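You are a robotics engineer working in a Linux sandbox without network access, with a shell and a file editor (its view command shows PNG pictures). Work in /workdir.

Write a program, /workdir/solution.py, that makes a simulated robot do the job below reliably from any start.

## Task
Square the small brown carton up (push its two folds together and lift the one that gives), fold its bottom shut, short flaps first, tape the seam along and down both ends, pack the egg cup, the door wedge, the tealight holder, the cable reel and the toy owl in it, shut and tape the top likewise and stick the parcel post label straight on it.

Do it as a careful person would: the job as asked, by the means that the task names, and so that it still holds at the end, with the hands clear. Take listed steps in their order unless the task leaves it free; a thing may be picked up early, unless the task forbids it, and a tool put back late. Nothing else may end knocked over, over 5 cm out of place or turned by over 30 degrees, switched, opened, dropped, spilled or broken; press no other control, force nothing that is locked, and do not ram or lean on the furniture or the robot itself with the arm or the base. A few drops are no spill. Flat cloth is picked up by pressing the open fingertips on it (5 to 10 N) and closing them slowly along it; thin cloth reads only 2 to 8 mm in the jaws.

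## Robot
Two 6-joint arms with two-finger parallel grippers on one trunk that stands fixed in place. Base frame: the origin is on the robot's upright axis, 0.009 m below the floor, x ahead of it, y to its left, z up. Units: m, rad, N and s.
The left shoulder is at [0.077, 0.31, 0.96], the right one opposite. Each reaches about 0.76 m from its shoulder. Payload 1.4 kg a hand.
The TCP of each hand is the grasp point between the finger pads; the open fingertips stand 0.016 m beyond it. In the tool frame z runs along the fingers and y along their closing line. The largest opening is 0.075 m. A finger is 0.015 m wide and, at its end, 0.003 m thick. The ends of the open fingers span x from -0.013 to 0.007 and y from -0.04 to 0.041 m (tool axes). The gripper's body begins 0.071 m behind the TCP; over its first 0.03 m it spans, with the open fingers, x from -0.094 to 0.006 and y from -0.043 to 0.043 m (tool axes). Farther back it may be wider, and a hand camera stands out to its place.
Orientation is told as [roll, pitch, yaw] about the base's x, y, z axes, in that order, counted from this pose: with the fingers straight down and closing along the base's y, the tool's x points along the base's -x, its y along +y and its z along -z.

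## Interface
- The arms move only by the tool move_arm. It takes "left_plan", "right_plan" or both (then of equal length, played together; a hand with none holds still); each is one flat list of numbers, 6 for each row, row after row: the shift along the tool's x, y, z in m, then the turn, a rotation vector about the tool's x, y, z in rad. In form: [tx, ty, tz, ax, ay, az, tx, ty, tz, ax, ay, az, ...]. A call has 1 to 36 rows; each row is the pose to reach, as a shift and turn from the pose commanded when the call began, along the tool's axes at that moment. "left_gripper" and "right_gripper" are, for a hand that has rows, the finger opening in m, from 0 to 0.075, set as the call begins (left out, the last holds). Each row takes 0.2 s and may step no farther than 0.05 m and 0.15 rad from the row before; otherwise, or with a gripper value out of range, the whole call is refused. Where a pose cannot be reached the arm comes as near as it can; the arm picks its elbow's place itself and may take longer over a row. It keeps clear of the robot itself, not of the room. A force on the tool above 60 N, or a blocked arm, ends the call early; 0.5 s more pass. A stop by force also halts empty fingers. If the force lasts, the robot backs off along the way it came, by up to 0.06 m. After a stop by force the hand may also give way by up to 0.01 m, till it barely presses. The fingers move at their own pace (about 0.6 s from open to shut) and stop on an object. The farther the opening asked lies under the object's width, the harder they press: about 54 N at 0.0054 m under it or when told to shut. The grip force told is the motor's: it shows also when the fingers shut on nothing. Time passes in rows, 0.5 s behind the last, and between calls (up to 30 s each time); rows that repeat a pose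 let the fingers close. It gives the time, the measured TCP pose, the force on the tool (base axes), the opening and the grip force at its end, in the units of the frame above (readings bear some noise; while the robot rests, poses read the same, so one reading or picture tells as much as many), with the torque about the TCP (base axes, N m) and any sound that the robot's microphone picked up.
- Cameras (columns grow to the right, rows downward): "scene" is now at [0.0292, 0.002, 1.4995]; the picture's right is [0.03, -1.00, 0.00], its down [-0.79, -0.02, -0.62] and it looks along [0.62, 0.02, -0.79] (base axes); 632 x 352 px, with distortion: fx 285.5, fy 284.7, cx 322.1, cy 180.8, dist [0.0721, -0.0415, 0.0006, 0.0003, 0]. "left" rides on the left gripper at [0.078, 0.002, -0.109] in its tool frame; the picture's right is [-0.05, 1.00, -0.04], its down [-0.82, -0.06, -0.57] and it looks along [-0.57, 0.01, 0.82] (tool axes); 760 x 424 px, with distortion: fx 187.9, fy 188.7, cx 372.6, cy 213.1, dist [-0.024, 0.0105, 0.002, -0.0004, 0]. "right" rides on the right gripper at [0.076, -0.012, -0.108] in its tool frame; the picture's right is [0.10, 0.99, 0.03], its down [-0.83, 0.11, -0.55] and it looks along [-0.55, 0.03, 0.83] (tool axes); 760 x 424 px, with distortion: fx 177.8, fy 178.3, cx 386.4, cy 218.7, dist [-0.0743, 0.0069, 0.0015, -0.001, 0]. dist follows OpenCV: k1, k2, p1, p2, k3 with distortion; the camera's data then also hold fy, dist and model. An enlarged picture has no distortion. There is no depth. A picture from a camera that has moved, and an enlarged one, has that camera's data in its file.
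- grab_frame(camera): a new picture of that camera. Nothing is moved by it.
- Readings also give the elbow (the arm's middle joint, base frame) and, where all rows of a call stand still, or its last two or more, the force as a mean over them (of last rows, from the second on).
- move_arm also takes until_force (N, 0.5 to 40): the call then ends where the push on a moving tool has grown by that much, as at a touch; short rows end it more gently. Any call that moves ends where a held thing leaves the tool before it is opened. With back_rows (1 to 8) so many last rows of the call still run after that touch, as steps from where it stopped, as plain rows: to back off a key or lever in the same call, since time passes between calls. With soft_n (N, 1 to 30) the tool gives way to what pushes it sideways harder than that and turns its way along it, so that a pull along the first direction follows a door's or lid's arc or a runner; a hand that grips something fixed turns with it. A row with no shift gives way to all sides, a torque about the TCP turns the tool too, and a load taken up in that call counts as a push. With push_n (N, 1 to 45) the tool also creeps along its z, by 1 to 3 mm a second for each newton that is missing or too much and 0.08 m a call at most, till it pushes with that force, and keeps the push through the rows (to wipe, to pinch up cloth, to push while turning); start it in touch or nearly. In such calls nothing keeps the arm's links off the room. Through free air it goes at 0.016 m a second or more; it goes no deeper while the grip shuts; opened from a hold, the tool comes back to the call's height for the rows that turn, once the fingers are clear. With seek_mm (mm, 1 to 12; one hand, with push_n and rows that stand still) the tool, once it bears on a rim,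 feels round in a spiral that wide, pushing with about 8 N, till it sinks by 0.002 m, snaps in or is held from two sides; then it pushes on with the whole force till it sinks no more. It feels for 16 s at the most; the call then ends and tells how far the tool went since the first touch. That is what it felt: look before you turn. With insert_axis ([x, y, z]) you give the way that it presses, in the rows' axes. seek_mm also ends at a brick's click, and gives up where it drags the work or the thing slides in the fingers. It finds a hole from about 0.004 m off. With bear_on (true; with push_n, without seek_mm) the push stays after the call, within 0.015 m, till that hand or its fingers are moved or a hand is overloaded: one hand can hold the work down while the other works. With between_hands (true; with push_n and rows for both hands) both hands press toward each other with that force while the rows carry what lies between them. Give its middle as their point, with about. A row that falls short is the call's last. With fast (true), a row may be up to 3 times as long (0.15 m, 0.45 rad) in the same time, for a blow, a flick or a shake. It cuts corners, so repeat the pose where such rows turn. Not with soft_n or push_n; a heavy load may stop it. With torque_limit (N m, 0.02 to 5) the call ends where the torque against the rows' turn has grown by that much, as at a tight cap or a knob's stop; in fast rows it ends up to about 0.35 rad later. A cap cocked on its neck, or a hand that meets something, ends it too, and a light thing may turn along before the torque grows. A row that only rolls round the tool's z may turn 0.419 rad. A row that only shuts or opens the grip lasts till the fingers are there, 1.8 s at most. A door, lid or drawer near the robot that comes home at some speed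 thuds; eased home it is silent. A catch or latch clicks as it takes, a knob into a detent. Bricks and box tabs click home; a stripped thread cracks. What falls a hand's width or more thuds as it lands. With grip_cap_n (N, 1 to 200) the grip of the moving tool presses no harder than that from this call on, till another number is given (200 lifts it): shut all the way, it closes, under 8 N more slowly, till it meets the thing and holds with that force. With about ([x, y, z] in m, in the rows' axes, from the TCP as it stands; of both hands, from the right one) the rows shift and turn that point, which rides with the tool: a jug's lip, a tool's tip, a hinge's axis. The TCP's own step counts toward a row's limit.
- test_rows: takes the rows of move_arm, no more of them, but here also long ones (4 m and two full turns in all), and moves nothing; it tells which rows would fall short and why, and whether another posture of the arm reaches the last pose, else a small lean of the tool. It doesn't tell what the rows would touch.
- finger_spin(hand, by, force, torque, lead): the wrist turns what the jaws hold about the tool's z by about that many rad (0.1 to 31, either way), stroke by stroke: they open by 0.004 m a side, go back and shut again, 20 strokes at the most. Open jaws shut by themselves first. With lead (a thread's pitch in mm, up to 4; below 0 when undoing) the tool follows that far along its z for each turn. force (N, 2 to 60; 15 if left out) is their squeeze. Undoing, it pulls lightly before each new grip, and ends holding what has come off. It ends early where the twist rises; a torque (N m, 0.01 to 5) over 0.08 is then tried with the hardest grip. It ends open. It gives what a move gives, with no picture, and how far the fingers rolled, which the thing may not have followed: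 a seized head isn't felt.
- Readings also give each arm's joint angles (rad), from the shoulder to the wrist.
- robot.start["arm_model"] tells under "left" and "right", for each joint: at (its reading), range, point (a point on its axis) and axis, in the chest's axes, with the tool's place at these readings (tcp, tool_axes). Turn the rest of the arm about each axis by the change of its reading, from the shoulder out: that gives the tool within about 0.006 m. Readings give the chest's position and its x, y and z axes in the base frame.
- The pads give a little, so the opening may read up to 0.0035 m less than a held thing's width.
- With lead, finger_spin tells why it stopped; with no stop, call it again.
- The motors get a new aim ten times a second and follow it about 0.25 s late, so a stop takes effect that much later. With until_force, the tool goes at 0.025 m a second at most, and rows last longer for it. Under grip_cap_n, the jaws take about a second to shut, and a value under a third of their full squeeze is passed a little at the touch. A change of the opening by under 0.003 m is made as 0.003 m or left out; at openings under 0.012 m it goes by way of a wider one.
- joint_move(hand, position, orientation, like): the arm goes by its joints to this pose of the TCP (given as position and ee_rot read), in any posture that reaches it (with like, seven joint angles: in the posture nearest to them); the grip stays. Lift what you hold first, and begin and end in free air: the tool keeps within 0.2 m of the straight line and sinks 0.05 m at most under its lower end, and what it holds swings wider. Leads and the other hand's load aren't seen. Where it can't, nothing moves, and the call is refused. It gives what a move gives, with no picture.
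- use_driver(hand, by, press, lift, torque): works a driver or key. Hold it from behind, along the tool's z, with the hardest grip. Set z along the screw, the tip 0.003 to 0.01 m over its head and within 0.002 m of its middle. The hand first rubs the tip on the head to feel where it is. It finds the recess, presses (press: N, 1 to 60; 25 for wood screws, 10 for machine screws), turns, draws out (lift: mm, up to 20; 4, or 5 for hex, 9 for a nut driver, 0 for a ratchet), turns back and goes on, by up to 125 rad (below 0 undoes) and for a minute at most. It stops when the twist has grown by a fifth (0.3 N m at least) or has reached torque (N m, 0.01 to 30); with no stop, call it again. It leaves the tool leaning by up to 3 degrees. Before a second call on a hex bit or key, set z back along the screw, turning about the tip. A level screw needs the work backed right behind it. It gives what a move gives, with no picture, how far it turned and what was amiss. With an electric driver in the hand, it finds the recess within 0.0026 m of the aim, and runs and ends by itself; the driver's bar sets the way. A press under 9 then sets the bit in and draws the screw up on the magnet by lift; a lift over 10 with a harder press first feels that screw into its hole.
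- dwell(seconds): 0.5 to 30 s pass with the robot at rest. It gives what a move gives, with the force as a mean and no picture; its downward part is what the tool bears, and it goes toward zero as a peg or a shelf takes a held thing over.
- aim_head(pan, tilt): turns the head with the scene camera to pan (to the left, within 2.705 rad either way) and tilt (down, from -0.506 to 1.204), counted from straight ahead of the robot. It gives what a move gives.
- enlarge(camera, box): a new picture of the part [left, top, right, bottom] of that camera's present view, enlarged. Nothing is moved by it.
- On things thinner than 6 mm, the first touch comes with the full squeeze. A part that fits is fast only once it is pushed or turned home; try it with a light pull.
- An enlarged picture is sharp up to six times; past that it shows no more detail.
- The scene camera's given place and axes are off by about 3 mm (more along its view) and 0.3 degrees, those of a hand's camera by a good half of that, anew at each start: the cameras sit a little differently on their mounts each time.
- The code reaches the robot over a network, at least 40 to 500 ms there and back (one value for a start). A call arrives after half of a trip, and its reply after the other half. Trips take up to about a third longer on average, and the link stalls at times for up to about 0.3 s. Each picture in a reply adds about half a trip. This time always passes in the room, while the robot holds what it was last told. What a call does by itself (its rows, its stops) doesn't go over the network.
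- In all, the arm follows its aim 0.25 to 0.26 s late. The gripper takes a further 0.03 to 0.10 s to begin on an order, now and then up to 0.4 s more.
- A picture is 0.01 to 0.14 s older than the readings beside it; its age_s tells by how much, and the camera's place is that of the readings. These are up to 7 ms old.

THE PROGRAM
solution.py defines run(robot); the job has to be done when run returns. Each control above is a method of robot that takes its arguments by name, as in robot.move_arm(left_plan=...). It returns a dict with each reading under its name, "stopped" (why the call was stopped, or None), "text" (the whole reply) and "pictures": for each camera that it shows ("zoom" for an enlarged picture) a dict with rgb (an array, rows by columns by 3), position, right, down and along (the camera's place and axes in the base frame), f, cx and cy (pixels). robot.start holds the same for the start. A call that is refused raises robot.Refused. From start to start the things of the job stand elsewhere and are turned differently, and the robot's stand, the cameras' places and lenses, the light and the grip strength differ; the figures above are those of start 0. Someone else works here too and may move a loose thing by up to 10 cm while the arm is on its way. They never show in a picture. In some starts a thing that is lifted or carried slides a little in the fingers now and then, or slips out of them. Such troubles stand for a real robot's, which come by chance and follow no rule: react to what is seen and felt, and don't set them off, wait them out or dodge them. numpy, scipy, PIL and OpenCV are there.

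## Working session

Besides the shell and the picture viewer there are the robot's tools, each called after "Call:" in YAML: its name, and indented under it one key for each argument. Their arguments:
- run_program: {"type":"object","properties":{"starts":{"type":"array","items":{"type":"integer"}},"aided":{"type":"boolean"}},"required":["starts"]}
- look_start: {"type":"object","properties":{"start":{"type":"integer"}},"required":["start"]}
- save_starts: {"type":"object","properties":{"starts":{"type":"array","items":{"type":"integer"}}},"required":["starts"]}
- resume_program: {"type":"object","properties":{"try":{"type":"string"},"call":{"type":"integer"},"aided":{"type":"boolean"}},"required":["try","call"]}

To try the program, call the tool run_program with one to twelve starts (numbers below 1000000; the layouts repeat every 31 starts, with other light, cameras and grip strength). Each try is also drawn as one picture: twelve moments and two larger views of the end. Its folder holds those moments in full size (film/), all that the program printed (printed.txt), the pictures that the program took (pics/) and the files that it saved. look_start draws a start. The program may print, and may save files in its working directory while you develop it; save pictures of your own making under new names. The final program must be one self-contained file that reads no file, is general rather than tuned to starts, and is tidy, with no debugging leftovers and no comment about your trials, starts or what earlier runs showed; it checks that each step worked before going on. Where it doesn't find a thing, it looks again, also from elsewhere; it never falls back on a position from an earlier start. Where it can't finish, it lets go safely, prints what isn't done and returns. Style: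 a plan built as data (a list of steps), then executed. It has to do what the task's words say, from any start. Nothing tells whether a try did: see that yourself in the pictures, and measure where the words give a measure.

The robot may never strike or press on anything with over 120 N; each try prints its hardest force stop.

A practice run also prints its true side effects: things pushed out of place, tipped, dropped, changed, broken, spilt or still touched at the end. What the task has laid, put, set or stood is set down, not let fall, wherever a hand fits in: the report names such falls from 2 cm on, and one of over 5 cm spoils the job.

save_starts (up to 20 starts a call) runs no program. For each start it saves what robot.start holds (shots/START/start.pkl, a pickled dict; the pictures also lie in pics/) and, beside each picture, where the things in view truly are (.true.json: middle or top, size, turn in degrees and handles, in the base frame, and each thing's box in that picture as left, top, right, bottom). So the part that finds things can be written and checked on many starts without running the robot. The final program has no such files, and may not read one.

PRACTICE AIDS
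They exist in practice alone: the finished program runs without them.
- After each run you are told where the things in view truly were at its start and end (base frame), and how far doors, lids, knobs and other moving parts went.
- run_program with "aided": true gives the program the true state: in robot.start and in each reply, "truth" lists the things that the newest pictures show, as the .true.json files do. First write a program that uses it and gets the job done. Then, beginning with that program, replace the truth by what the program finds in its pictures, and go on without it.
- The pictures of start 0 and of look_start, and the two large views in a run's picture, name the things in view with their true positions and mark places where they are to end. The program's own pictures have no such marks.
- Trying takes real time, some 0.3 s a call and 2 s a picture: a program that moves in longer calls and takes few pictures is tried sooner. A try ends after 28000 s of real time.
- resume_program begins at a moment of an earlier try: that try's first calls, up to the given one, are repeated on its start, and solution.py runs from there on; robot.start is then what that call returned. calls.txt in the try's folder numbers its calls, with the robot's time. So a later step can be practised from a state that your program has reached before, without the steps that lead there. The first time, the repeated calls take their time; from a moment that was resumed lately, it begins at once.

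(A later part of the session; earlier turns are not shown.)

```bash
cd /workdir && cat src/see.py src/touch.py
```

```text
from rig import *  # LOCAL

# ---------------------------------------------------------------- the carton and how it is seen

LEFT_END, RIGHT_END, NEAR, FAR = range(4)


class Carton:
    """The carton about its middle: x along it, z through its open ends. Flaps: [lower, upper][-x, +x, -y, +y]."""
    LENGTH, WIDTH, HEIGHT, FLAP, BOARD = 0.22, 0.15, 0.101, 0.0757, 0.0035

    def __init__(self, pose, corner=2 * DEG, flaps=None):
        self.pose, self.corner = pose, corner
        self.flaps = np.zeros((2, 4)) if flaps is None else np.array(flaps, float)

    def wall(self, side):
        """A wall's middle, with y pointing inward."""
        along = vec(self.LENGTH / 2, 0, 0)
        across = self.WIDTH / 2 * vec(-math.cos(self.corner), math.sin(self.corner), 0)
        middle, span = ((-along, -across), (along, across), (-across, along), (across, -along))[side]
        R = rot(UP, bearing(span))
        return self.pose * Pose(middle - self.BOARD / 2 * R[:, 1], R)

    def panels(self):
        """Each wall, followed by its lower flap and its upper flap."""
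        boxes = []
        for side in range(4):
            wall = self.wall(side)
            span, rim = (self.WIDTH / 2, self.HEIGHT / 2 - self.BOARD) if side < 2 else (self.LENGTH / 2, self.HEIGHT / 2)
            boxes.append(Box(wall, (span, self.BOARD / 2, rim)))
            for end, angle in zip((-1, 1), self.flaps[:, side]):
                flap = wall * Pose(end * rim * UP, rot(AHEAD, -end * angle)) * Pose(end * self.FLAP / 2 * UP)
                boxes.append(Box(flap, (span - 0.003, self.BOARD / 2, self.FLAP / 2)))
        return boxes

    def at(self, pose):
        return Carton(pose, self.corner, self.flaps)

    def folded(self, angles):
        """The same with some upper flaps at other angles, given in degrees for each side."""
        carton = self.at(self.pose)
        for side, angle in angles.items():
            carton.flaps[1, side] = angle * DEG
        return carton

    def resting(self, level):
        lowest = min(box.pose.p[2] - np.abs(box.pose.R[2]) @ box.half for box in self.panels())
        return self.at(self.pose.moved((level - lowest) * UP))

    def renamed(self):
        """The same standing carton, told with z up and x to the robot's right."""
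        R, corner, flaps = self.pose.R, self.corner, self.flaps
        if R[2, 2] < -0.5:
            R, corner, flaps = R * [1, -1, -1], math.pi - corner, flaps[::-1, [0, 1, 3, 2]]
        if R[1, 0] > 0:
            R, flaps = R * [-1, -1, 1], flaps[:, [1, 0, 3, 2]]
        return Carton(Pose(self.pose.p, R), corner, flaps)

    def on_wall(self, side, force, height=0.0, along=0.0):
        """A point on a wall's outside, and a push on it."""
        wall = self.wall(side)
        return wall.at(along, -self.BOARD / 2, height), force * wall.R[:, 1]

    def on_flap(self, side, force, radius=0.058, along=0.0):
        """A point on an upper flap's outside, and a push on it."""
        flap = self.panels()[3 * side + 2].pose
        return flap.at(along, -self.BOARD / 2, radius - self.FLAP / 2), force * flap.R[:, 1]

    def lid(self):
        """The middle of the shut upper end."""
        return Pose(self.pose.p + (self.HEIGHT + self.BOARD) / 2 * UP, rot(UP, bearing(self.pose.R[:, 0])))


def ray_depths(eye, rays, boxes):
    """How far along each ray it meets the first of these boxes."""
    nearest = np.full(len(rays), np.inf)
    for box in boxes:
        start, d = box.pose.local(eye), rays @ box.pose.R + 1e-12
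        a, b = (-box.half - start) / d, (box.half - start) / d
        enter, leave = np.minimum(a, b).max(1), np.maximum(a, b).min(1)
        nearest = np.where((enter < leave) & (enter > 0), np.minimum(nearest, enter), nearest)
    return nearest


def hidden(view, points):
    """Which points the robot's arms hide in this picture."""
    middles, radii = view.arms
    d, m = points - view.pose.p, middles - view.pose.p
    along = unit(d) @ m.T
    return ((norm(m) ** 2 - along ** 2 < (radii + 0.004) ** 2) & (along > 0) & (along < norm(d)[:, None])
            & (norm(m) > radii + 0.04)).any(1)


def sample(image, pixels):
    pixels = np.asarray(pixels, np.float32)
    flat = pixels.reshape(len(pixels), -1, 2)
    values = cv2.remap(image, flat[..., 0], flat[..., 1], cv2.INTER_LINEAR, borderMode=cv2.BORDER_REPLICATE)
    return values.reshape(pixels.shape[:-1] + image.shape[2:])


def table_colour(view, level):
    points = np.array([(x, y, level) for x in np.arange(0.36, 0.9, 0.015) for y in np.arange(-0.8, 0.4, 0.015)])
    points = points[view.shows(points) & ~hidden(view, points)]
    colours = sample(view.rgb, view.project(points)) + 1.0 if len(points) > 50 else view.rgb[::8, ::8].reshape(-1, 3) + 1.0
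    paleness = colours.min(1) / colours.max(1)
    colours = colours[paleness >= min(0.75, np.percentile(paleness, 90))]
    tint = colours[:, 0] / colours[:, 2]
    return np.median(colours[np.abs(tint - np.sort(tint)[len(tint) // 3]) < 0.08], 0)


def warmth(view, level):
    """A picture that is bright on cardboard and about zero on the table and all that is grey."""
    if not hasattr(view, 'warm'):
        grey = table_colour(view, level)
        rgb = cv2.GaussianBlur(view.rgb.astype(np.float32), (0, 0), 0.7)
        view.warm = rgb[..., 0] - np.float32(grey[0] / grey[2]) * rgb[..., 2]
    return view.warm


def outline(view, boxes, spacing=0.008):
    """Points of the boxes' silhouette: each one's box, its place on that box and the outward way in the picture."""
    owners, places, tangents, outward = [], [], [], []
    for k, box in enumerate(boxes):
        eye = box.pose.local(view.pose.p)
        for axis, si, sj in itertools.product((0, 2), (-1, 1), (-1, 1)):
            i, j = (axis + 1) % 3, (axis + 2) % 3
            if (si * eye[i] > box.half[i]) != (sj * eye[j] > box.half[j]):
                n = max(2, int(2 * box.half[axis] / spacing))
                edge = np.zeros((n, 3))
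                edge[:, axis], edge[:, i], edge[:, j] = (np.arange(n) * 2 + 1) / n - 1, si, sj
                owners += [k] * n
                places.append(edge * box.half)
                tangents += [box.pose.R[:, axis]] * n
                outward += [si * box.pose.R[:, i] + sj * box.pose.R[:, j]] * n
    owners, places = np.array(owners), np.vstack(places)
    points = on_boxes(boxes, owners, places)
    pixels = view.project(points)
    normals = unit(view.project(points + 1e-4 * np.array(tangents)) - pixels) @ [[0, 1], [-1, 0]]
    normals *= np.sign(((view.project(points + 1e-4 * np.array(outward)) - pixels) * normals).sum(1))[:, None]
    keep = view.shows(points) & ~hidden(view, points)
    for gap in (0.3, 2, 5):
        keep &= np.isinf(ray_depths(view.pose.p, view.rays(pixels + gap * normals), boxes))
    return owners[keep], places[keep], normals[keep]


def on_boxes(boxes, owners, places):
    R, p = np.array([b.pose.R for b in boxes]), np.array([b.pose.p for b in boxes])
    return np.einsum('nij,nj->ni', R[owners], places) + p[owners]


def match_outline(view, image, boxes, reach):
    """Seeks, within this many pixels of the silhouette, where the picture falls off to the background."""
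    owners, places, normals = outline(view, boxes)
    if not len(owners):
        return owners, places, normals, normals, 0
    pixels = view.project(on_boxes(boxes, owners, places))
    half = int(np.clip(reach / 4, 2, 6))
    steps = np.arange(-int(reach) - half - 1, int(reach) + half + 2)
    profiles = sample(image, pixels[:, None] + steps[:, None] * normals[:, None])
    level = max(np.percentile(profiles[:, :half], 60), 8.0)
    profiles = np.clip(profiles / level, -0.15, 1.4)
    kernel = np.r_[np.ones(half), 0, -np.ones(half)].astype(np.float32) / half
    fall = cv2.filter2D(profiles, -1, kernel[None])[:, half:-half]
    steps = steps[half:-half]
    best = (fall * (1 - 0.4 * (steps / reach) ** 2))[:, 1:-1].argmax(1) + 1
    a, b, c = (fall[np.arange(len(fall)), best + k] for k in (-1, 0, 1))
    shift = steps[best] + np.clip((c - a) / (2 * (b - np.minimum(a, c)) + 1e-6), -0.5, 0.5)
    good = (b > 0.3) & (b >= a) & (b >= c)
    return owners[good], places[good], normals[good], (pixels + shift[:, None] * normals)[good], len(good)


def misfit(view, boxes, match):
    owners, places, normals, pixels, _ = match
    return ((view.project(on_boxes(boxes, owners, places)) - pixels) * normals).sum(1)


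def fit_outline(views, level, model, spreads, reaches):
    """Varies model(x), which gives boxes and may set the views' poses, till it fits the pictures' cardboard.

    Gives x and the share of the silhouette that fits. Reaches are in rad."""
    x = np.zeros(len(spreads))
    for reach in reaches:
        boxes = model(x * spreads)
        matches = [match_outline(v, warmth(v, level), boxes, max(3.0, reach * v.K[0, 0])) for v in views]

        def residuals(x):
            boxes = model(x * spreads)
            return np.concatenate([misfit(v, boxes, m) / v.K[0, 0] for v, m in zip(views, matches)]) / (reach / 6)

        for _ in range(3):
            r = residuals(x)
            J = np.column_stack([(residuals(x + 1e-3 * e) - r) / 1e-3 for e in np.eye(len(x))])
            dx = np.zeros(len(x))
            for _ in range(4):
                w = 0.25 / (1 + (r + J @ dx) ** 2)
                dx = -np.linalg.solve(J.T @ (w[:, None] * J) + np.eye(len(x)), J.T @ (w * r) + x)
            x = x + dx
    return x * spreads, (np.abs(residuals(x)) < 2).sum() / max(1, sum(m[-1] for m in matches))
from find import *  # LOCAL

# ---------------------------------------------------------------- choosing how to hold the hands

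TIP = vec(0, 0, 0.011)
TIP_RADIUS = 0.006
UNREACHED = 1000.0


def all_turns(spacing=14 * DEG):
    """Tool axes, evenly spread, with the fingers anywhere from straight down to level."""
    turns = []
    for tilt in np.arange(0.5, 7) * spacing:
        for yaw in np.linspace(-math.pi, math.pi, round(2 * math.pi * math.sin(tilt) / spacing), endpoint=False):
            z = leaning(heading(yaw), tilt)
            turns += [axes(z, rot(z, roll) @ -heading(yaw)) for roll in np.arange(16) * math.pi / 8]
    return np.array(turns)


TURNS = all_turns()


def shortfall(value, wanted):
    return np.maximum(1 - value / wanted, 0) ** 2


def strain(rig, hand, p, R, opening=0.0, boxes=(), ignore=()):
    """The postures for these poses, and how awkward each is: near the arm's limits, these boxes or anything else.

    The fingertips may touch the boxes."""
    q, slack = rig.arm[hand].solve(p, R)
    cost, kept = np.full(len(q), UNREACHED), slack > 0.02
    if kept.any():
        cost[kept] = 1.5 * shortfall(slack[kept], 0.3) + 2 * shortfall(rig.room(hand, q[kept], opening, ignore), 0.02)
    if kept.any() and boxes:
        middles, radii = rig.balls(hand, q[kept], opening)
        gaps = np.min([box.distance(middles) for box in boxes], 0) - radii
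        cost[kept] += shortfall(gaps[:, np.r_[2:9, 11:18]].min(1), 0.008) + 2 * shortfall(gaps[:, 18:].min(1), 0.02)
    return q, cost


def choose(rig, hand, options, poses, opening=0.0, scenes=None, ignore=()):
    """Of options, given with their costs, the one whose poses(*option) suit the arm best; gives its cost too."""
    costs = []
    for k, column in enumerate(zip(*(poses(*option) for option in options))):
        p, R = np.array([pose.p for pose in column]), np.array([pose.R for pose in column])
        costs.append(strain(rig, hand, p, R, opening, scenes[k] if scenes else (), ignore)[1])
    total = np.max(costs, 0) + 0.3 * np.mean(costs, 0) + list(options.values())
    log('choose', hand, list(options)[total.argmin()], '%.2f' % total.min(), np.round(np.array(costs)[:, total.argmin()], 1))  # DEV
    return list(options)[total.argmin()], total.min()


class Touch:
    """The shut fingers push on a point: with their tips, or with a flank just behind the tips if it is on an edge."""
    FLANKS = unit([[-.72, .1, -.69], [-.72, -.1, -.69], [0, .2, -1], [0, -.2, -1]])

    def __init__(self, point, force, on_edge=False):
        self.point, self.force, self.on_edge = point, force, on_edge

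    def choices(self, rig, hand, boxes, ignore, keep=400):
        """The best poses for it, with their postures, balls and costs."""
        p = self.point - TIP_RADIUS * unit(self.force) - TURNS @ TIP
        q, cost = strain(rig, hand, p, TURNS, 0.0, boxes, ignore)
        push = unit(self.force) @ TURNS
        cost += 5 * (push @ self.FLANKS.T).max(1) ** 2 + 0.3 * (1 + TURNS[:, 2, 2]) if self.on_edge else 0.3 * (1 - push[:, 2])
        best = np.argsort(cost)[:keep]
        if cost[best[0]] >= UNREACHED:
            raise Failed('the %s arm cannot reach there' % hand)
        middles, radii = rig.balls(hand, q[best], 0.0)
        return dict(p=p[best], R=TURNS[best], q=q[best], cost=cost[best], middles=middles, radii=radii)


def cheapest(rig, choices, others):
    """The cheapest smooth way through the stages' choices that stays off the other arm's balls."""
    total, steps = 0, []
    for k, choice in enumerate(choices):
        if k:
            sums = total + 2 * (((choice['q'][:, None] - choices[k - 1]['q']) * [1, .5, .5, 1, 1, .6]) ** 2).sum(-1)
            steps.append(sums.argmin(1))
            total = sums.min(1)
        total = total + choice['cost']
        if others:
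            total = total + 3 * shortfall(rig.apart((choice['middles'], choice['radii']), others[k]), 0.055)
    picks = [int(total.argmin())]
    for step in steps[::-1]:
        picks.insert(0, step[picks[0]])
    return total.min(), picks


def steer(rig, touches, scenes, ignore=()):
    """An aim for each touch of one hand or both; scenes holds the boxes that are about at each."""
    ignore = ('carton', *ignore) + (('arm',) if len(touches) == 2 else ())
    choices = {h: [t.choices(rig, h, boxes, ignore) for t, boxes in zip(touches[h], scenes)] for h in touches}
    results = []
    for order in itertools.permutations(touches):
        picks, costs, others = {}, {}, None
        for h in order * len(order):
            costs[h], picks[h] = cheapest(rig, choices[h], others)
            others = [(c['middles'][i], c['radii']) for c, i in zip(choices[h], picks[h])]
        results.append((sum(costs.values()), picks))
    picks = min(results, key=lambda r: r[0])[1]
    log('steer %.1f' % min(r[0] for r in results), *[h[0] + ' ' + ','.join('%.0f' % (10 * c['cost'][i]) for c, i in zip(choices[h], picks[h])) for h in touches])  # DEV
    return {h: [Aim(Pose(c['p'][i], c['R'][i]), t.force) for t, c, i in zip(touches[h], choices[h], picks[h])]
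            for h in touches}


def eased(aim, gap=0.0):
    """An aim without its force, drawn back by this gap."""
    return aim.moved(-gap * unit(aim.force))


def fingertips(point, z, x):
    """The pose with the ends of the fingers at this point."""
    return Pose(point, axes(z, x)).back(0.016)


def viewing_postures(rig, hand, points, side=UP, boxes=()):
    """Postures, best first, in which the hand's camera sees these points from near by and from about this side."""
    arm, start, middle = rig.arm[hand], rig.robot.start, points.mean(0)
    view = View(start['pictures'][hand])
    mount = Pose(start[hand + '_position'], from_rpy(start[hand + '_ee_rot'])).inv() * view.pose
    postures = np.random.default_rng(0).uniform([-1.3, -.5, .8, -1.3, -1.3, -1.8], [1.3, 1.1, 2.6, 1.3, 1.3, 1.8], (60000, 6))
    p, R = arm.chain(postures)[:2]
    away = p + R @ mount.p - middle
    postures = postures[(norm(away) < 0.5) & (unit(away) @ side > 0.55 + 0.3 * bool(boxes)) & ((unit(away) * R[..., 2]).sum(1) < -0.4)][:1500]
    rated = []
    for q in postures[rig.room(hand, postures) > 0.05] if len(postures) else ():
        view.pose, view.arms = arm.forward(q) * mount, rig.balls(hand, q)
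        seen = view.shows(points, 15) & ~hidden(view, points) & (ray_depths(view.pose.p, points - view.pose.p, boxes) > 0.97)
        rated.append((seen.mean() - norm(view.pose.p - middle), q))
    if len(rated) < 6:
        raise Failed('the %s hand finds no place to look from' % hand)
    log('viewing', hand, len(rated), '%.2f' % max(r[0] for r in rated))  # DEV
    return np.array([q for _, q in sorted(rated, key=lambda r: -r[0])])
```

```bash
cd /workdir && cat src/find.py
```

```text
from see import *  # LOCAL

# ---------------------------------------------------------------- finding things in pictures

# A colour: its hue, how far from that it may be (degrees), and its least saturation.
CARD, YELLOW, GREEN = (38, 27, 0.16), (48, 17, 0.52), (132, 25, 0.25)
BLUE, PURPLE, PINK = (215, 24, 0.3), (278, 28, 0.2), (337, 27, 0.12)


def shades(view, level):
    """Hue, saturation and brightness, with the table taken for grey."""
    if not hasattr(view, 'shades'):
        rgb, grey = cv2.GaussianBlur(view.rgb.astype(np.float32), (0, 0), 0.7), table_colour(view, level)
        view.shades = cv2.cvtColor(np.minimum(rgb / grey, 255 / grey.max()).astype(np.float32), cv2.COLOR_RGB2HSV)
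    return view.shades


def coloured(view, level, colour):
    hue, saturation, brightness = np.moveaxis(shades(view, level), -1, 0)
    return (np.abs(wrap(hue - colour[0], 360)) < colour[1]) & (saturation > colour[2]) & (saturation * brightness > 0.18)


def opened(mask, size, operation=cv2.MORPH_OPEN):
    disc = cv2.getStructuringElement(cv2.MORPH_ELLIPSE, (int(size) | 1,) * 2)
    return cv2.morphologyEx(mask.astype(np.uint8), operation, disc)


def bridged(mask, size):
    return opened(mask, size, cv2.MORPH_CLOSE)


def millimetre(view, level):
    """About how many pixels a millimetre on the table takes up."""
    return view.K[0, 0] / (view.pose.p[2] - level) / 1200


class Patch:
    """A connected part of a mask: the pixels of its hull, and its place and area if it lies at this height."""

    def __init__(self, view, contour, height):
        self.pixels = cv2.convexHull(contour)[:, 0].astype(float)
        self.points = view.on_level(self.pixels, height)
        middle, self.size, angle = cv2.minAreaRect(self.points[:, :2].astype(np.float32))
        self.pose = Pose([*middle, height], rot(UP, (angle + 90 * (self.size[1] > self.size[0])) * DEG))
        self.area = cv2.contourArea(view.on_level(contour[:, 0], height)[:, :2].astype(np.float32))


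def patches(view, mask, height, least, most=1.0):
    contours = cv2.findContours(mask.astype(np.uint8), cv2.RETR_EXTERNAL, cv2.CHAIN_APPROX_SIMPLE)[0]
    found = [Patch(view, c, height) for c in contours if cv2.contourArea(c) > 25 and (view.rays(c[:, 0])[:, 2] < -0.1).all()]
    return [patch for patch in found if least < patch.area < most]


def fit_hulls(view, seen, model, spreads):
    """Varies model(x), which gives points for each patch, till their hulls match; gives x and the misfit in m."""
    ways = np.array([heading(a)[:2] for a in np.arange(32) * math.pi / 16])
    reaches = [(patch.pixels @ ways.T).max(0) for patch in seen]
    x = np.zeros(len(spreads))
    for _ in range(2):
        parts = model(x * spreads)
        outermost = np.vstack([part[(view.project(part) @ ways.T).argmax(0)] for part in parts])
        visible = view.shows(outermost) & ~hidden(view, outermost)
        scale = np.mean(view.pose.local(outermost)[:, 2]) / view.K[0, 0]

        def misses(x):
            gaps = np.concatenate([(view.project(part) @ ways.T).max(0) - r for part, r in zip(model(x * spreads), reaches)])
            return scale * np.where(visible, gaps, np.minimum(gaps, 0))

        x = least_squares(lambda x: np.r_[misses(x) / 0.0015, x], x, loss='soft_l1').x
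    return x * spreads, np.abs(misses(x)).mean() + 0.01 * (visible.mean() < 0.4)


def ring(radius, z, count=24):
    return np.array([radius * heading(a) + z * UP for a in np.arange(count) * 2 * math.pi / count])


def level_pose(x, y, z, yaw):
    return Pose([x, y, z], rot(UP, yaw))


def trace(view, image, points):
    """A picture's values at these points, and zero where it doesn't show them."""
    return sample(image, view.project(points)) * view.shows(points)


def see_table(view, level):
    """The table's near right corner, with x across the table; its wooden edging is warmer than its top."""
    warm = cv2.GaussianBlur(shades(view, level)[..., 1] * coloured(view, level, (34, 35, 0)), (0, 0), 0.7)

    def edging(points, inward):
        return np.clip(trace(view, warm, points - 0.004 * inward) - trace(view, warm, points + 0.012 * inward), -0.05, 0.1).mean(-1) \
            - np.minimum(trace(view, warm, points + 0.03 * inward), 0.1).mean(-1) / 2

    fronts = [level_pose(x, -0.2, level, yaw) for x in np.arange(0.12, 0.5, 0.003) for yaw in np.arange(-25, 25, 0.4) * DEG]
    places, turns = np.array([f.p for f in fronts])[:, None], np.array([f.R for f in fronts])[:, None]
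    front = fronts[edging(places + turns[..., 1] * np.linspace(-0.5, 0.7, 80)[:, None], turns[..., 0]).argmax()]
    rights = np.arange(-0.9, -0.4, 0.002)
    scores = edging(front.at([[(x, y, 0) for x in np.linspace(0.02, 0.7, 60)] for y in rights]), front.R[:, 1])
    return front * Pose(rights[scores.argmax()] * LEFT)


def silhouette(view, boxes, shrink):
    mask = np.zeros((view.h // shrink, view.w // shrink), np.float32)
    for box in boxes:
        corners = (16 * ((view.project(box.corners()) + 0.5) / shrink - 0.5)).astype(np.int32)
        cv2.fillConvexPoly(mask, cv2.convexHull(corners), 1.0, shift=4)
    return mask


def card_votes(view, level, others, shrink):
    """A small picture: 1 on cardboard, -1 elsewhere and 0 where the arms or these other boxes are."""
    size = (view.w // shrink, view.h // shrink)
    votes = 2 * cv2.resize(coloured(view, level, CARD)[:size[1] * shrink].astype(np.float32), size, interpolation=cv2.INTER_AREA) - 1
    pixels = (np.indices(size).T.reshape(-1, 2) + 0.5) * shrink
    return votes * ~hidden(view, view.on_level(pixels, level)).reshape(votes.shape) * (1 - silhouette(view, others, shrink))


def search_carton(view, level, votes, shrink, carton, turns):
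    """Slides the carton's silhouette over the picture at each turn; gives the carton that covers most cardboard."""
    found, rim = [], len(votes) // 2
    for turn in turns:
        pose = carton.pose.turned(UP, turn * DEG)
        for _ in range(2):
            scores = cv2.matchTemplate(np.pad(votes, rim, constant_values=-0.2), silhouette(view, carton.at(pose).panels(), shrink), cv2.TM_CCORR)
            _, score, _, shift = cv2.minMaxLoc(scores)
            pose = Pose(view.on_level(view.project(pose.p) + shrink * (vec(*shift) - rim), pose.p[2]), pose.R)
        found.append((score * (1 - abs(turn) / 3000), turn, pose))
    return carton.at(max(found)[2])


def fit_carton(view, level, carton):
    """The carton near this one that fits the picture best, and the share of its silhouette that fits."""
    def model(x):
        pose = Pose(carton.pose.p + vec(*x[:2], 0), rotv(x[2:5]) @ carton.pose.R)
        return Carton(pose, carton.corner + x[5], carton.flaps + x[6:].reshape(2, 4)).resting(level)

    loose = np.r_[1.5, np.abs(carton.flaps.ravel() - 90 * DEG) > 0.1] * (carton.corner > 5 * DEG)
    x, share = fit_outline([view], level, lambda x: model(x).panels(), np.r_[.02, .02, .01, .01, .15, 0.1 * loose + 0.001],
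                           (0.07, 0.04, 0.02, 0.01, 0.005))
    return model(x), share


def see_carton(view, level, others, shapes):
    """The carton in whichever of these shapes fits best; the first is tried where it is before all are sought."""
    votes = card_votes(view, level, others, 4)

    def fitted(shape):
        carton, share = fit_carton(view, level, shape)
        inside = silhouette(view, carton.panels(), 4)
        around = cv2.dilate(inside, np.ones((15, 15))) - inside
        wrong = (inside * (votes < -0.6)).sum() + (around * opened(votes > 0.6, 5)).sum()
        cover = 1 - wrong / max(1, (inside * (votes != 0)).sum())
        log('carton', carton.pose.p, 'yaw %.1f corner %.1f' % (bearing(carton.pose.R[:, 0]) / DEG, carton.corner / DEG), np.round(carton.flaps / DEG).ravel(), 'share %.2f cover %.2f' % (share, cover), 'off', np.round((carton.pose.p - shapes[0].pose.p) * 1000))  # DEV
        return min(share / 0.5, (cover - 0.7) / 0.18), carton

    best = fitted(shapes[0])
    if best[0] < 1.25:
        sought = [fitted(search_carton(view, level, votes, 4, shape, range(-90, 90, 10))) for shape in shapes]
        best = max([best] + sought, key=lambda fit: fit[0])
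    return best[1] if best[0] > 1 else None


def flat_carton(x, y, level, yaw):
    along = heading(yaw)
    return Carton(Pose([x, y, level + 0.0061], np.column_stack([along, -UP, np.cross(UP, along)])))


def see_level(view, carton, level):
    """The table's height, from how large the flat carton looks, and that carton."""
    def model(x):
        place = view.on_level(view.project(carton.pose.p), carton.pose.p[2] + x[2]) + vec(*x[:2], 0)
        return flat_carton(*place[:2], level + x[2], bearing(carton.pose.R[:, 0]) + x[3])

    x, share = fit_outline([view], level, lambda x: model(x).panels(), vec(.02, .02, .03, .1), (0.06, 0.03, 0.012, 0.006, 0.004))
    return (level + x[2], model(x)) if share > 0.6 else None


def turned_part(*rings):
    return np.vstack([ring(*r) for r in rings])


# Each thing's colour and the points of its hull, from the middle of its foot.
ITEMS = {'egg cup': (YELLOW, turned_part((.02, 0), (.023, .042))),
         'door wedge': (BLUE, vec(*[(x, y, z) for x, z in ((-.04, 0), (-.04, .032), (.04, 0), (.04, .003)) for y in (-.017, .017)])),
         'tealight holder': (PINK, turned_part((.024, 0), (.0275, .012), (.0225, .031))),
         'cable reel': (GREEN, turned_part((.026, 0), (.026, .026))),
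         'toy owl': (PURPLE, turned_part((.014, .003), (.02, .014), (.02, .024), (.016, .034), (.008, .041)))}


def see_item(view, level, name, floor):
    """A box round the thing; floor(point) gives the height that it would stand at, or None where it cannot be."""
    colour, hull = ITEMS[name]
    half, fits = np.ptp(hull, axis=0) / 2, []
    masks = [bridged(opened(coloured(view, level, colour + vec(0, 0, more)), 3), 12 * millimetre(view, level)) for more in (0, 0.12)]
    for patch in (patch for mask in masks for patch in patches(view, mask, level + half[2], 0.0004, 0.008)):
        foot = floor(patch.pose.p)
        for turn in () if foot is None else (0, math.pi) if half[0] > 1.5 * half[1] else (0,):
            def pose(x):
                return level_pose(*patch.pose.p[:2] + x[:2], foot, bearing(patch.pose.R[:, 0]) + turn + x[2])

            x, misfit = fit_hulls(view, [patch], lambda x: [pose(x).at(hull * (1 + x[3]))], vec(.03, .03, 1, .03))
            fits.append((misfit + 0.02 * abs(x[3]), Box(pose(x) * Pose(half * UP), half * (1 + x[3]))))
    misfit, box = min(fits, key=lambda fit: fit[0], default=(1, None))
    log('item', name, box and box.pose.p, '%.4f' % misfit)  # DEV
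    return box if misfit < 0.009 else None


# The gun's axes: the origin in its handle, x toward its roller and z along its roll's axle.
HANDLE = np.vstack([Box(Pose([0.005, 0, 0.002]), (0.063, 0.0095, 0.0155)).corners(), ring(0.009, -0.027) + 0.057 * AHEAD])
HUB = ring(0.0357, 0.028) + vec(0.127, 0.0265, 0)
GUN_HEIGHT = 0.029


def gun_boxes(gun):
    return [Box(gun * Pose([.005, 0, 0]), (.066, .013, .018)), Box(gun * Pose([.125, .0265, 0]), (.057, .053, .029)),
            Box(gun * Pose([.21, -.015, 0]), (.04, .032, .029))]


def see_gun(view, level):
    """The lying gun, by its blue handle and the blue hub in its roll."""
    blue, fits = patches(view, opened(coloured(view, level, BLUE), 3), level + 0.05, 0.0012, 0.012), []
    for hub, handle in itertools.permutations(blue, 2):
        roll = hub.pose.p + ring(0.044, 0)
        if 0.08 < norm(hub.pose.p - handle.pose.p) < 0.18 and trace(view, coloured(view, level, CARD).astype(np.uint8), roll).mean() > 0.4:
            def pose(x):
                return level_pose(*handle.pose.p[:2] + x[:2], level + GUN_HEIGHT, bearing(hub.pose.p - handle.pose.p) - 0.2 + x[2])

            x, misfit = fit_hulls(view, [handle, hub], lambda x: [pose(x).at(HANDLE), pose(x).at(HUB)], vec(.05, .05, .5))
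            fits.append((misfit, pose(x)))
    misfit, gun = min(fits, key=lambda fit: fit[0], default=(1, None))
    log('gun', gun, '%.4f' % misfit)  # DEV
    return gun if misfit < 0.006 else None


# The label's axes: the origin in its middle, x from the end that is pinched to the other and z out of its print.
LABEL_LENGTH, LABEL_WIDTH, FEEDER_HEIGHT = 0.114, 0.076, 0.075
LABEL_HULL = np.vstack([ring(0.006, 0) + corner for corner in Box(Pose(np.zeros(3)), (0.051, 0.032, 0)).corners()[::2]])


def paper(view, level, height, least, most):
    """White patches with their print filled in and thin spurs taken off."""
    _, saturation, brightness = np.moveaxis(shades(view, level), -1, 0)
    white = (saturation < 0.15) & (brightness > min(1.6, 0.35 + 0.65 * np.percentile(brightness, 99.5)))
    mask = bridged(white, 4 * millimetre(view, level))
    cv2.drawContours(mask, cv2.findContours(mask, cv2.RETR_EXTERNAL, cv2.CHAIN_APPROX_SIMPLE)[0], -1, 1, -1)
    return patches(view, opened(mask, 12 * millimetre(view, level)), height, least, most)


def see_label(view, level, height, ahead=AHEAD):
    """The label lying level at about this height, with its x more or less this way."""
    fits = []
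    for patch in paper(view, level, height, 0.005, 0.012):
        def pose(x):
            return level_pose(*patch.pose.p + x[:3], bearing(patch.pose.R[:, 0] * np.sign(patch.pose.R[:, 0] @ ahead)) + x[3])

        x, misfit = fit_hulls(view, [patch], lambda x: [pose(x).at(LABEL_HULL)], vec(.02, .02, .002, .3))
        fits.append((misfit, pose(x)))
    misfit, label = min(fits, key=lambda fit: fit[0], default=(1, None))
    log('label', label, '%.4f' % misfit)  # DEV
    return label if misfit < 0.005 else None


def see_leaflet(view, level):
    """A box round the leaflet on its stand."""
    corners = vec(*[(x, y, z) for x, z in ((0, 0), (0.12, 0.265)) for y in (-0.21, 0.21)])
    for patch in paper(view, level, level, 0.08, 2):
        if patch.pose.p[0] > 0.6:
            def pose(x):
                return level_pose(patch.points[:, 0].min() + x[0], patch.pose.p[1] + x[1], level, x[2])

            x, misfit = fit_hulls(view, [patch], lambda x: [pose(x).at(corners)], vec(.2, .2, .5))
            log('leaflet', pose(x), '%.4f' % misfit)  # DEV
            if misfit < 0.04:
                return Box(pose(x) * Pose([0.06, 0, 0.133], rot(LEFT, 24 * DEG)), (0.008, 0.215, 0.15))
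    return None


def see_tray(view, level, middle):
    """A box round the tray, whose rim is a thin light line."""
    _, saturation, brightness = np.moveaxis(shades(view, level), -1, 0)
    rim = np.minimum(cv2.morphologyEx(brightness, cv2.MORPH_TOPHAT, np.ones((11, 11))), 0.2) * (saturation < 0.15)
    rim, along = cv2.GaussianBlur(rim, (0, 0), 3), np.linspace(-0.9, 0.9, 12)
    outline = vec(0.112, 0.083, 0.015) * [p for a in along for side in (-1, 1) for p in ((a, side, 1), (side, a, 1))]
    places = np.array([(middle[0] + x, middle[1] + y, level) for x in np.arange(-.06, .061, .004) for y in np.arange(-.06, .061, .004)])
    yaws = np.arange(0, 180, 2) * DEG
    scores = np.array([trace(view, rim, places[:, None] + outline @ rot(UP, yaw).T).mean(1) for yaw in yaws])
    i, j = np.unravel_index(scores.argmax(), scores.shape)
    return Box(Pose(places[j] + 0.008 * UP, rot(UP, yaws[i])), (0.114, 0.085, 0.008))


def taped_share(view, level, points, across):
    """At how many of these points on the carton there is tape, which is of a deeper colour than the card beside it."""
    saturation = cv2.GaussianBlur(shades(view, level)[..., 1], (0, 0), 1.5)
    on, beside = (trace(view, saturation, points[:, None] + vec(*offsets)[:, None] * across)
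                  for offsets in ((-0.006, 0.006), (-0.06, 0.06)))
    log('tape', np.round(on.min(1) - beside.min(1), 2))  # DEV
    return (on.min(1) - beside.min(1) > 0.1).mean()
```

```bash
cd /workdir && cat src/bench.py src/handle.py
```

```text
from touch import *  # LOCAL

# ---------------------------------------------------------------- what is known of the table


class Bench:
    """The table and the things on it, as the head's camera places them."""

    def __init__(self, rig):
        self.rig = rig
        self.items, self.packed = {}, []
        self.load = dict.fromkeys(HANDS)
        self.wide = self.view = self.level = self.table = self.tray = self.spot = self.packing_spot = None
        self.carton = self.shapes = self.gun = self.gun_home = self.grasp = self.label = self.label_grip = None
        self.attempt = 0

    def view_of(self, point, half):
        """An enlarged picture from the head, this far (rad) to either side of a point."""
        wide = self.wide
        reach = min(half * wide.K[0, 0], wide.w / 2 - 1) * vec(1, wide.h / wide.w)
        middle = np.clip(wide.project(point), reach, vec(wide.w, wide.h) - reach)
        self.view = self.rig.look('scene', [*middle - reach, *middle + reach])
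        return self.view

    def overview(self):
        return self.view_of(self.wide.pose.at(0, 0, 1), 0.8)

    def hand_view(self, hand, points, side=UP, boxes=()):
        rig = self.rig
        rig.travel(hand, rig.arm[hand].forward(viewing_postures(rig, hand, points, side, boxes)[0]))
        return rig.look(hand)

    def seek(self, name, see, place, half, hand=None):
        """Looks where a thing should be, then all over the table with the arms aside, then through the free hands."""
        found = hand and see(self.rig.look(hand)) or see(self.view_of(place, half))
        if not found:
            self.rig.park()
            found = see(self.view_of(place, half)) or see(self.overview())
            found = found and (see(self.view_of(getattr(found, 'pose', found).p, half)) or found)
        for hand, y in zip(HANDS, (0.1, -0.45)):
            if not found and self.load[hand] is None:
                found = see(self.hand_view(hand, ring(0.2, 0) + vec(self.table.at(0.2, 0.65, 0)[0], y, self.level)))
                self.rig.park(hand)
        if not found:
            raise Failed('the %s is not to be seen' % name)
        return found

    def find_table(self):
        """Turns the head till it sees the flat carton, whose size tells the table's height."""
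        guess = self.rig.now['chest position'][2] - 0.22
        for pan in (-0.3, 0.1, -0.7):
            self.rig.call('aim_head', pan=pan, tilt=1.0)
            self.wide = self.rig.look('scene')
            view = self.overview()
            carton = search_carton(view, guess, card_votes(view, guess, [], 4), 4, flat_carton(0.5, 0, guess, -90 * DEG), range(-80, 90, 10))
            found = see_level(self.view_of(carton.pose.p, 0.42), carton, guess)
            if found:
                self.level, self.table = found[0], see_table(self.wide, found[0])
                self.rig.obstacles['table'] = [Box(self.table * Pose([0.4, 0.66, -0.3]), (0.41, 0.68, 0.3))]
                self.rig.obstacles['back'] = [Box(self.table * Pose([0.7, 1.0, 0]), (0.21, 0.35, 0.08))]
                return self.expect(found[1])
        raise Failed('the carton is not to be seen')

    def expect(self, carton, *others):
        """The carton should be like this from now on, though it may turn out like one of the others."""
        self.carton = carton.renamed()
        self.shapes = [self.carton] + [other.renamed() for other in others]
        self.rig.obstacles['carton'] = carton.panels()

    def see_carton(self, view):
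        others = [box for name in ('gun', 'leaflet', *ITEMS) for box in self.rig.obstacles.get(name, ())]
        return see_carton(view, self.level, others, self.shapes)

    def find_carton(self):
        self.expect(self.seek('carton', self.see_carton, self.carton.pose.p, 0.42))
        compare(self)  # DEV
        return self.carton

    def confirm_carton(self):
        """Makes sure that the carton was not moved while the arms were on their way."""
        pose, seen = self.carton.pose, self.see_carton(self.view_of(self.carton.pose.p, 0.42))
        if seen and (norm(seen.pose.p - pose.p) > 0.012 or seen.pose.angle_to(pose) > 7 * DEG):
            self.expect(seen)
            raise Failed('the carton has been moved')

    def floor(self, point):
        """The height that a loose thing stands at there; None where none can be."""
        if self.rig.obstacles['table'][0].distance(point) > 0.04 or self.gun and self.load['right'] != 'gun' and \
                min(box.distance(point) for box in gun_boxes(self.gun)) < 0.015:
            return None
        return self.level + 0.004 * (self.tray is None or self.tray.distance(point) < 0.01)

    def find_item(self, name, hand=None):
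        place = self.items[name].pose.p if name in self.items else self.table.at(0.2, 1.05, 0)
        item = self.seek(name, lambda view: see_item(view, self.level, name, self.floor), place, 0.3, hand)
        self.items[name], self.rig.obstacles[name] = item, [item]
        return item

    def find_gun(self, hand=None):
        place = self.gun.at(0.07, 0, 0) if self.gun else self.table.at(0.25, 0.3, 0)
        self.gun = self.seek('tape gun', lambda view: see_gun(view, self.level), place, 0.35, hand)
        self.rig.obstacles['gun'] = gun_boxes(self.gun)
        return self.gun

    def find_label(self):
        place = self.label.p if self.label else self.table.at(0.4, 0.8, FEEDER_HEIGHT)
        self.label = self.seek('label', lambda view: see_label(view, self.level, self.level + FEEDER_HEIGHT), place, 0.22)
        self.rig.obstacles['feeder'] = [Box(self.label * Pose([0.026, 0, -FEEDER_HEIGHT / 2]), (0.06, 0.06, FEEDER_HEIGHT / 2))]
        return self.label

    def free_spot(self, wish, radius, inset, ignore=()):
        """The place nearest to this one that has so much room about it and lies so far from the table's edge."""
        steps = np.arange(-0.25, 0.25, 0.005)
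        spots = np.array([(wish[0] + x, wish[1] + y, self.level + 0.012) for x in steps for y in steps])
        room = np.min([box.distance(spots) for name, boxes in self.rig.obstacles.items() if name not in ('table', *ignore) for box in boxes], 0)
        lack = np.maximum(radius - room, 0) + np.maximum(inset - self.table.local(spots)[:, 0], 0)
        return spots[(norm(spots[:, :2] - wish[:2]) + 4 * lack).argmin(), :2]


def survey(bench):
    rig = bench.rig
    for hand in HANDS:
        rig.jump(hand, PARK[hand])
    bench.find_table()
    compare(bench, True)  # DEV
    rig.obstacles['leaflet'] = [see_leaflet(bench.wide, bench.level) or Box(bench.table * Pose([0.7, 0.5, 0]), (0.2, 0.3, 0.3))]
    bench.find_gun()
    bench.find_label()
    middle = np.mean([bench.find_item(name).pose.p for name in ITEMS], 0)
    bench.tray = see_tray(bench.view_of(middle, 0.3), bench.level, middle)
    rig.obstacles['tray'] = [bench.tray]
    bench.spot = bench.free_spot(vec(0.37, -0.19), 0.165, 0.105, ('carton', 'gun'))
    bench.packing_spot = bench.free_spot(vec(0.37, bench.spot[1] - 0.12), 0.15, 0.095, ('carton', 'gun'))
    log('table', bench.table, 'spots', bench.spot, bench.packing_spot)  # DEV


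def fit_arm(hand, views, carton, level):
    """The joint offsets, shift and camera mount with which all these pictures show the carton where it is."""
    arm, boxes = Arm(hand), carton.panels()

    def model(x):
        arm.shift = x[6:9]
        for view in views:
            view.pose = arm.forward(view.q + x[:6]) * Pose(x[9:12], rotv(x[12:])) * view.mount
            view.arms = arm.balls(view.q + x[:6], view.opening)
        return boxes

    spreads = vec(.008, .01, .012, .04, .025, .04, .012, .008, .01, .002, .002, .002, .003, .003, .003)
    return fit_outline(views, level, model, spreads, (0.2, 0.14, 0.08, 0.05, 0.03, 0.02, 0.015))


def calibrate(bench, hand):
    """Learns where the hand truly is, by looking at the flat carton in postures as unlike as can be."""
    rig, carton = bench.rig, bench.find_carton()
    rim = carton.pose.at([(u, 0, v) for u in np.linspace(-.185, .185, 7) for v in (-.125, .125)] +
                         [(u, 0, v) for u in (-.185, .185) for v in (-.09, -.03, .03, .09)])
    rig.obstacles['carton'] = [Box(bench.table * Pose([0.4, 0.66, 0]), (0.45, 0.7, 0.08))]
    postures, picked, views = viewing_postures(rig, hand, rim)[:100], [0], []
    while len(picked) < 6:
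        picked.append(norm((postures[:, None] - postures[picked]) * [2, 2, 2, 1, 1, .7]).min(1).argmax())
    for q in sorted(postures[picked], key=lambda q: q[5]):
        rig.travel(hand, rig.arm[hand].forward(q))
        rig.wait(0.5)
        views.append(rig.look(hand))
        views[-1].q, views[-1].opening = rig.read_joints(hand), rig.width(hand)
    rig.park(hand)
    bench.expect(carton)
    bench.confirm_carton()
    x, share = fit_arm(hand, views, carton, bench.level)
    log('calib', hand, np.round(x[:6] / DEG, 1), np.round(x[6:12] * 1000, 1), '%.2f' % share)  # DEV
    if share < 0.6:
        raise Failed('the %s hand does not find the carton where the head saw it' % hand)
    rig.offset[hand], rig.arm[hand].shift, rig.lens[hand] = x[:6], x[6:9], Pose(x[9:12], rotv(x[12:]))
    rig.aim[hand] = Aim(rig.pose(hand))
    rig.travel(hand, PARK[hand])
from bench import *  # LOCAL

# ---------------------------------------------------------------- squaring and moving the carton

ACROSS = -90 * DEG


def slide(bench, goal):
    """Draws the flat carton over the table under the open fingertips."""
    rig, pose = bench.rig, bench.carton.pose
    ahead = np.cross(UP, pose.R[:, 0])
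    start = fingertips(pose.p + 0.005 * UP, leaning(ahead, 20 * DEG), -ahead)
    end = goal.pose * pose.inv() * start
    rig.travel('right', start.moved(0.04 * UP), 0.075)
    bench.confirm_carton()
    bench.expect(goal)
    rig.move({'right': [start, Aim(start, -6 * UP)]}, step=0.01, rest=1)
    rig.move({'right': [Aim(end, -6 * UP)] * 3 + [end, end.moved(0.05 * UP)]}, step=0.012, turn=0.05)
    rig.park()
    bench.find_carton()


def square_up(bench):
    """Pushes the folds together, lifts the right one, and bends the walls past square till they stay square."""
    rig, goal = bench.rig, flat_carton(bench.spot[0] + 0.01, bench.spot[1] - 0.075, bench.level, ACROSS)
    for slack in (0.02, 0.025, 0.03):
        pose = bench.carton.pose
        if bench.carton.corner < 10 * DEG and (norm(pose.p - goal.pose.p) > slack or pose.angle_to(goal.pose) > 7 * slack):
            slide(bench, goal)
    flat, corner = bench.carton, bench.carton.corner / DEG
    along = heading(bearing(flat.pose.R[:, 0]))
    fold = np.r_[flat.wall(FAR).p[:2], bench.level] - Carton.LENGTH / 2 * along

    def raised(angle):
        return Carton(Pose(fold + (0.11 + 0.075 * math.cos(angle * DEG)) * along, flat.pose.R), angle * DEG).resting(bench.level)

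    def anvil(angle, slant, tilt):
        way = rot(UP, slant * DEG) @ along
        tilt += max(0, angle - 90) / 45 * (60 - tilt)
        return fingertips(fold - (0.003 + 0.007 * math.sin(slant * DEG)) * along + 0.002 * UP, leaning(way, tilt * DEG), np.cross(way, UP))

    def lifter(angle, slant):
        way = rot(UP, -slant * DEG) @ -along
        point = fold + (0.223 + angle * 5e-5) * along + max(0, angle - 60) * 1.2e-4 * UP + 0.15 * leaning(along, (90 + angle) * DEG)
        return fingertips(point, leaning(way, (35 + angle / 10) * DEG), np.cross(UP, way))

    def push(*stages):
        rig.move({'left': [Aim(anvil(angle, *left), 0.8 * force * along - (9 if angle < 60 else 4) * UP) for angle, force in stages],
                  'right': [Aim(lifter(angle, *right), -force * along) for angle, force in stages]}, step=0.01, rest=2)
        state(bench, (stages[-1], *[np.round((rig.pose(h).p - rig.aim[h].p) * 1000) for h in HANDS]))  # DEV
        if max(abs((rig.pose(h).p - rig.aim[h].p) @ along) for h in HANDS) > 0.028:
            raise Failed('a fingertip has slipped off its fold')

    ignore = ('carton', 'arm', 'table')
    left, _ = choose(rig, 'left', {(slant, tilt): slant / 100 + abs(tilt - 40) / 40 for slant in range(0, 41, 10) for tilt in (30, 35, 40, 45)},
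                     lambda *o: [anvil(2, *o).moved(-0.012 * along), anvil(135, *o)], 0, None, ignore)
    right, _ = choose(rig, 'right', {(slant,): slant / 100 for slant in range(0, 61, 10)},
                      lambda *o: [lifter(2, *o).moved(0.012 * along + 0.04 * UP)] + [lifter(a, *o) for a in (2, 45, 90, 135)], 0.01, None, ignore)
    first, inward = {'left': anvil(2, *left), 'right': lifter(corner, *right)}, {'left': 0.012 * along, 'right': -0.012 * along}
    bring(rig, {h: first[h].moved(0.04 * UP - inward[h]) for h in HANDS}, {'left': 0.0, 'right': 0.01})
    bench.confirm_carton()
    bench.expect(raised(88), flat, raised(25), raised(55))
    rig.move({h: [first[h].moved(-inward[h]), Aim(first[h].moved(-inward[h]), -2.2 * UP), Aim(first[h].moved(inward[h]), -2.2 * UP)]
              for h in HANDS} if corner < 10 else {h: first[h].moved(-inward[h]) for h in HANDS}, step=0.008, rest=1)
    if corner < 10:
        rig.move({'left': Aim(first['left'], 6 * along - 9 * UP), 'right': Aim(first['right'], -7 * along - 3 * UP)}, step=0.008, rest=2)
        push((6, 10), (10, 13), (12, 17 + 2 * bench.attempt))
        push((20, 13), (30, 9))
        push((40, 6), (50, 4), (60, 2))
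    peak = 128
    for _ in range(7):
        push(*[(angle, 1.5) for angle in np.linspace(max(corner, 60), min(peak, 135), 7)])
        rig.wait(min(4 * (peak - 135), 60))
        push(*[(angle, 0) for angle in np.linspace(min(peak, 135), 90, 5)])
        rig.move({'right': rig.aim['right'].moved(0.05 * along)}, rest=3)
        corner = (bench.see_carton(bench.view_of(bench.carton.pose.p, 0.42)) or bench.carton).corner / DEG
        state(bench, 'peak %.0f corner %.1f' % (peak, corner))  # DEV
        if not 60 < corner < 87.5:
            break
        peak += (90 - corner) / 0.75
    rig.move({h: rig.aim[h].moved(0.04 * UP - 2 * inward[h]) for h in HANDS})
    rig.park()
    if abs(bench.find_carton().corner - 90 * DEG) > 6 * DEG:
        raise Failed('the carton is not square')


def bring(rig, goals, openings=None):
    """Takes the hands to these poses, one after the other; a hand that is in the way makes room first."""
    for hand, goal in goals.items():
        opening = openings[hand] if openings else 0.0
        q = rig.arm[hand].inverse([goal])[0]
        first = len(goals) == 2 and hand == next(iter(goals))
        if first and rig.room(hand, q, opening)[0] < min(0.03, rig.room(hand, q, opening, ['arm'])[0]):
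            rig.park(OTHER[hand])
        rig.travel(hand, goal, opening)


def take_hold(bench, ways):
    """Comes to the first touch of each hand."""
    bring(bench.rig, {h: eased(way[0], 0.022) for h, way in ways.items()})
    bench.confirm_carton()
    bench.rig.move({h: [eased(way[0]), way[0]] for h, way in ways.items()}, step=0.012, turn=0.09, rest=1)


def let_off(rig, ways, gap=0.025):
    rig.move({h: [eased(way[-1]), eased(way[-1], gap)] for h, way in ways.items()}, step=0.012)


def shove(bench, spot, turn):
    """Slides and turns the standing carton on the table, between a fingertip on each of two walls."""
    rig, carton = bench.rig, bench.carton
    shift = np.r_[spot[:2] - carton.pose.p[:2], 0]
    shares = np.linspace(0, 1, 2 + int(max(abs(turn) / (18 * DEG), norm(shift) / 0.06)))
    cartons = [carton.at(carton.pose.turned(UP, s * turn).moved(s * shift)) for s in shares]
    halfway = carton.at(carton.pose.turned(UP, turn / 2))
    left = min(range(4), key=lambda side: halfway.on_wall(side, 1)[1][1])
    touches = {h: [Touch(*c.on_wall(side, 5, 0.025)) for c in cartons] for h, side in zip(HANDS, (left, left ^ 1))}
    ways = steer(rig, touches, [c.panels() for c in cartons])
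    take_hold(bench, ways)
    bench.expect(cartons[-1])
    rig.move(ways, step=0.012, turn=0.09, rest=2)
    let_off(rig, ways)
    bench.find_carton()


def set_carton(bench, spot, yaw=ACROSS, slack=0.02):
    """Brings the carton to this spot and turn by the shorter way."""
    for _ in range(5):
        pose = bench.carton.pose
        turn = wrap(yaw - bearing(pose.R[:, 0]), math.pi)
        if norm(spot[:2] - pose.p[:2]) < slack and abs(turn) < 5.5 * slack:
            return
        shove(bench, spot, turn)
        slack *= 1.2
    raise Failed('the carton does not stay where it is put')


def half_turn(bench):
    """Turns the carton till its taped end, passing on the robot's side, is on the left."""
    bench.find_carton()
    for _ in range(5):
        lid = bench.carton.lid()
        taped = max((1, -1), key=lambda end: taped_share(bench.view, bench.level, lid.at(np.outer((.05, .065, .08, .095), end * AHEAD)), lid.R[:, 1]))
        to_go = (bearing(taped * lid.R[:, 0]) / DEG - 30) % 360 - 60
        if to_go < 60:
            return set_carton(bench, bench.spot)
        shove(bench, bench.spot, ((135 if to_go > 150 else 45) - to_go) * DEG)
        rig.park()
        bench.find_carton()
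    raise Failed('the carton does not turn')


def lay_over(bench, spot):
    """Lifts the standing carton by a fingertip on each end wall, near the robot's side, so that its weight lays it over."""
    rig, carton = bench.rig, bench.carton
    axis, pivot = heading(bearing(carton.pose.R[:, 0])), vec(0, -0.052, -0.003)
    poses = []
    for share, angle, rise in ((0, 0, 0), (0.2, 12, 0.035), (0.5, 45, 0.07), (0.8, 80, 0.08), (0.9, 90, 0.04), (1, 90, 0.004)):
        turned = carton.pose.turned(axis, -angle * DEG, carton.pose.at(pivot))
        poses.append(turned.moved(np.r_[share * (spot[:2] - carton.pose.at(pivot)[:2]), rise]))
    touches = {hand: [Touch(pose.at(pivot - side * (Carton.LENGTH / 2 + Carton.BOARD) * AHEAD), 8.5 * side * axis)
                      for pose in poses] for hand, side in zip(HANDS, (1, -1))}
    ways = steer(rig, touches, [carton.at(pose).panels() for pose in poses])
    take_hold(bench, ways)
    bench.expect(carton.at(poses[-1]).resting(bench.level), carton)
    for k in range(1, len(poses)):
        rig.move({h: ways[h][k] for h in HANDS}, step=0.008, turn=0.08, rest=1)
        state(bench, (k, [np.round((rig.pose(h).p - rig.aim[h].p) * 1000) for h in HANDS]))  # DEV
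    let_off(rig, ways)
    bench.find_carton()


def stand_up(bench, spot):
    """Pinches the lying carton's upper flap on the robot's side and raises that end till the carton stands."""
    rig, carton = bench.rig, bench.carton
    axis = heading(bearing(carton.pose.R[:, 0]))
    ahead = np.cross(UP, axis)
    pinch = carton.pose.local(carton.pose.p - 0.108 * ahead + (Carton.WIDTH + Carton.BOARD) / 2 * UP)

    def raised(angle, lift=0.0):
        shift = min(1, angle / 55) * np.r_[spot[:2] - carton.pose.p[:2], 0] - 0.06 * math.sin(2 * angle * DEG) * ahead
        return carton.at(carton.pose.turned(axis, -angle * DEG).moved(shift)).resting(bench.level + lift)

    stages = {angle: raised(angle, 0.012 * (0 < angle < 90)).pose for angle in (0, 12, 25, 45, 60, 65, 70, 80, 90)}

    def poses(first, last, slant, side):
        def pinching(angle, pitch):
            along = rot(axis, -pitch * DEG) @ ahead
            return Pose(stages[angle].at(pinch), axes(math.cos(slant * DEG) * along + math.sin(slant * DEG) * axis, side * axis))

        start, end = pinching(0, first), pinching(90, last)
        return [start.moved(-0.05 * ahead), start, pinching(first, first), pinching(45, 45), pinching(last, last),
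                pinching(last, last).moved(-0.012 * UP), end, end.moved(0.05 * UP)]

    options = {(first, last, slant, side): (first + 90 - last) / 100 + abs(slant) / 200 for first in (0, 12, 25)
               for last in (60, 65, 70, 80) for slant in range(-50, 51, 10) for side in (1, -1) if slant * side <= 20}
    picks = {h: choose(rig, h, options, poses, 0.04, None, ('carton', 'arm')) for h in HANDS}
    hand = min(picks, key=lambda h: picks[h][1])
    way = poses(*picks[hand][0])
    rig.park(OTHER[hand])
    rig.travel(hand, way[0], 0.05)
    bench.confirm_carton()
    bench.expect(raised(90), carton)
    rig.move({hand: way[1]}, step=0.015, rest=1)
    rig.grip(hand, 0, 6, grip_cap_n=25)
    rig.move({hand: way[2:6]}, step=0.012, turn=0.08, rest=2)
    state(bench, rig.width(hand))  # DEV
    rig.grip(hand, 0.05)
    rig.move({hand: way[6]}, step=0.008, rest=2)
    rig.move({hand: way[7]}, step=0.015)
    rig.park()
    if abs(bench.find_carton().pose.R[2, 2]) < 0.9:
        raise Failed('the carton does not stand')


def stand_bottom_up(bench):
    if abs(bench.carton.pose.R[2, 2]) < 0.9:
        stand_up(bench, bench.spot + (0.015, 0))


def turn_over(bench):
    if bench.carton.pose.R[2, 2] > 0.9 and bench.carton.flaps[1, FAR] > 45 * DEG:
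        set_carton(bench, bench.spot, ACROSS, 0.03)
        lay_over(bench, 0.6 * bench.spot + 0.4 * bench.packing_spot + (0.01, 0))
    if abs(bench.carton.pose.R[2, 2]) < 0.9:
        stand_up(bench, bench.packing_spot + (0.01, 0))
    if bench.carton.flaps[1, FAR] > 45 * DEG:
        raise Failed('the carton has not turned over')
```

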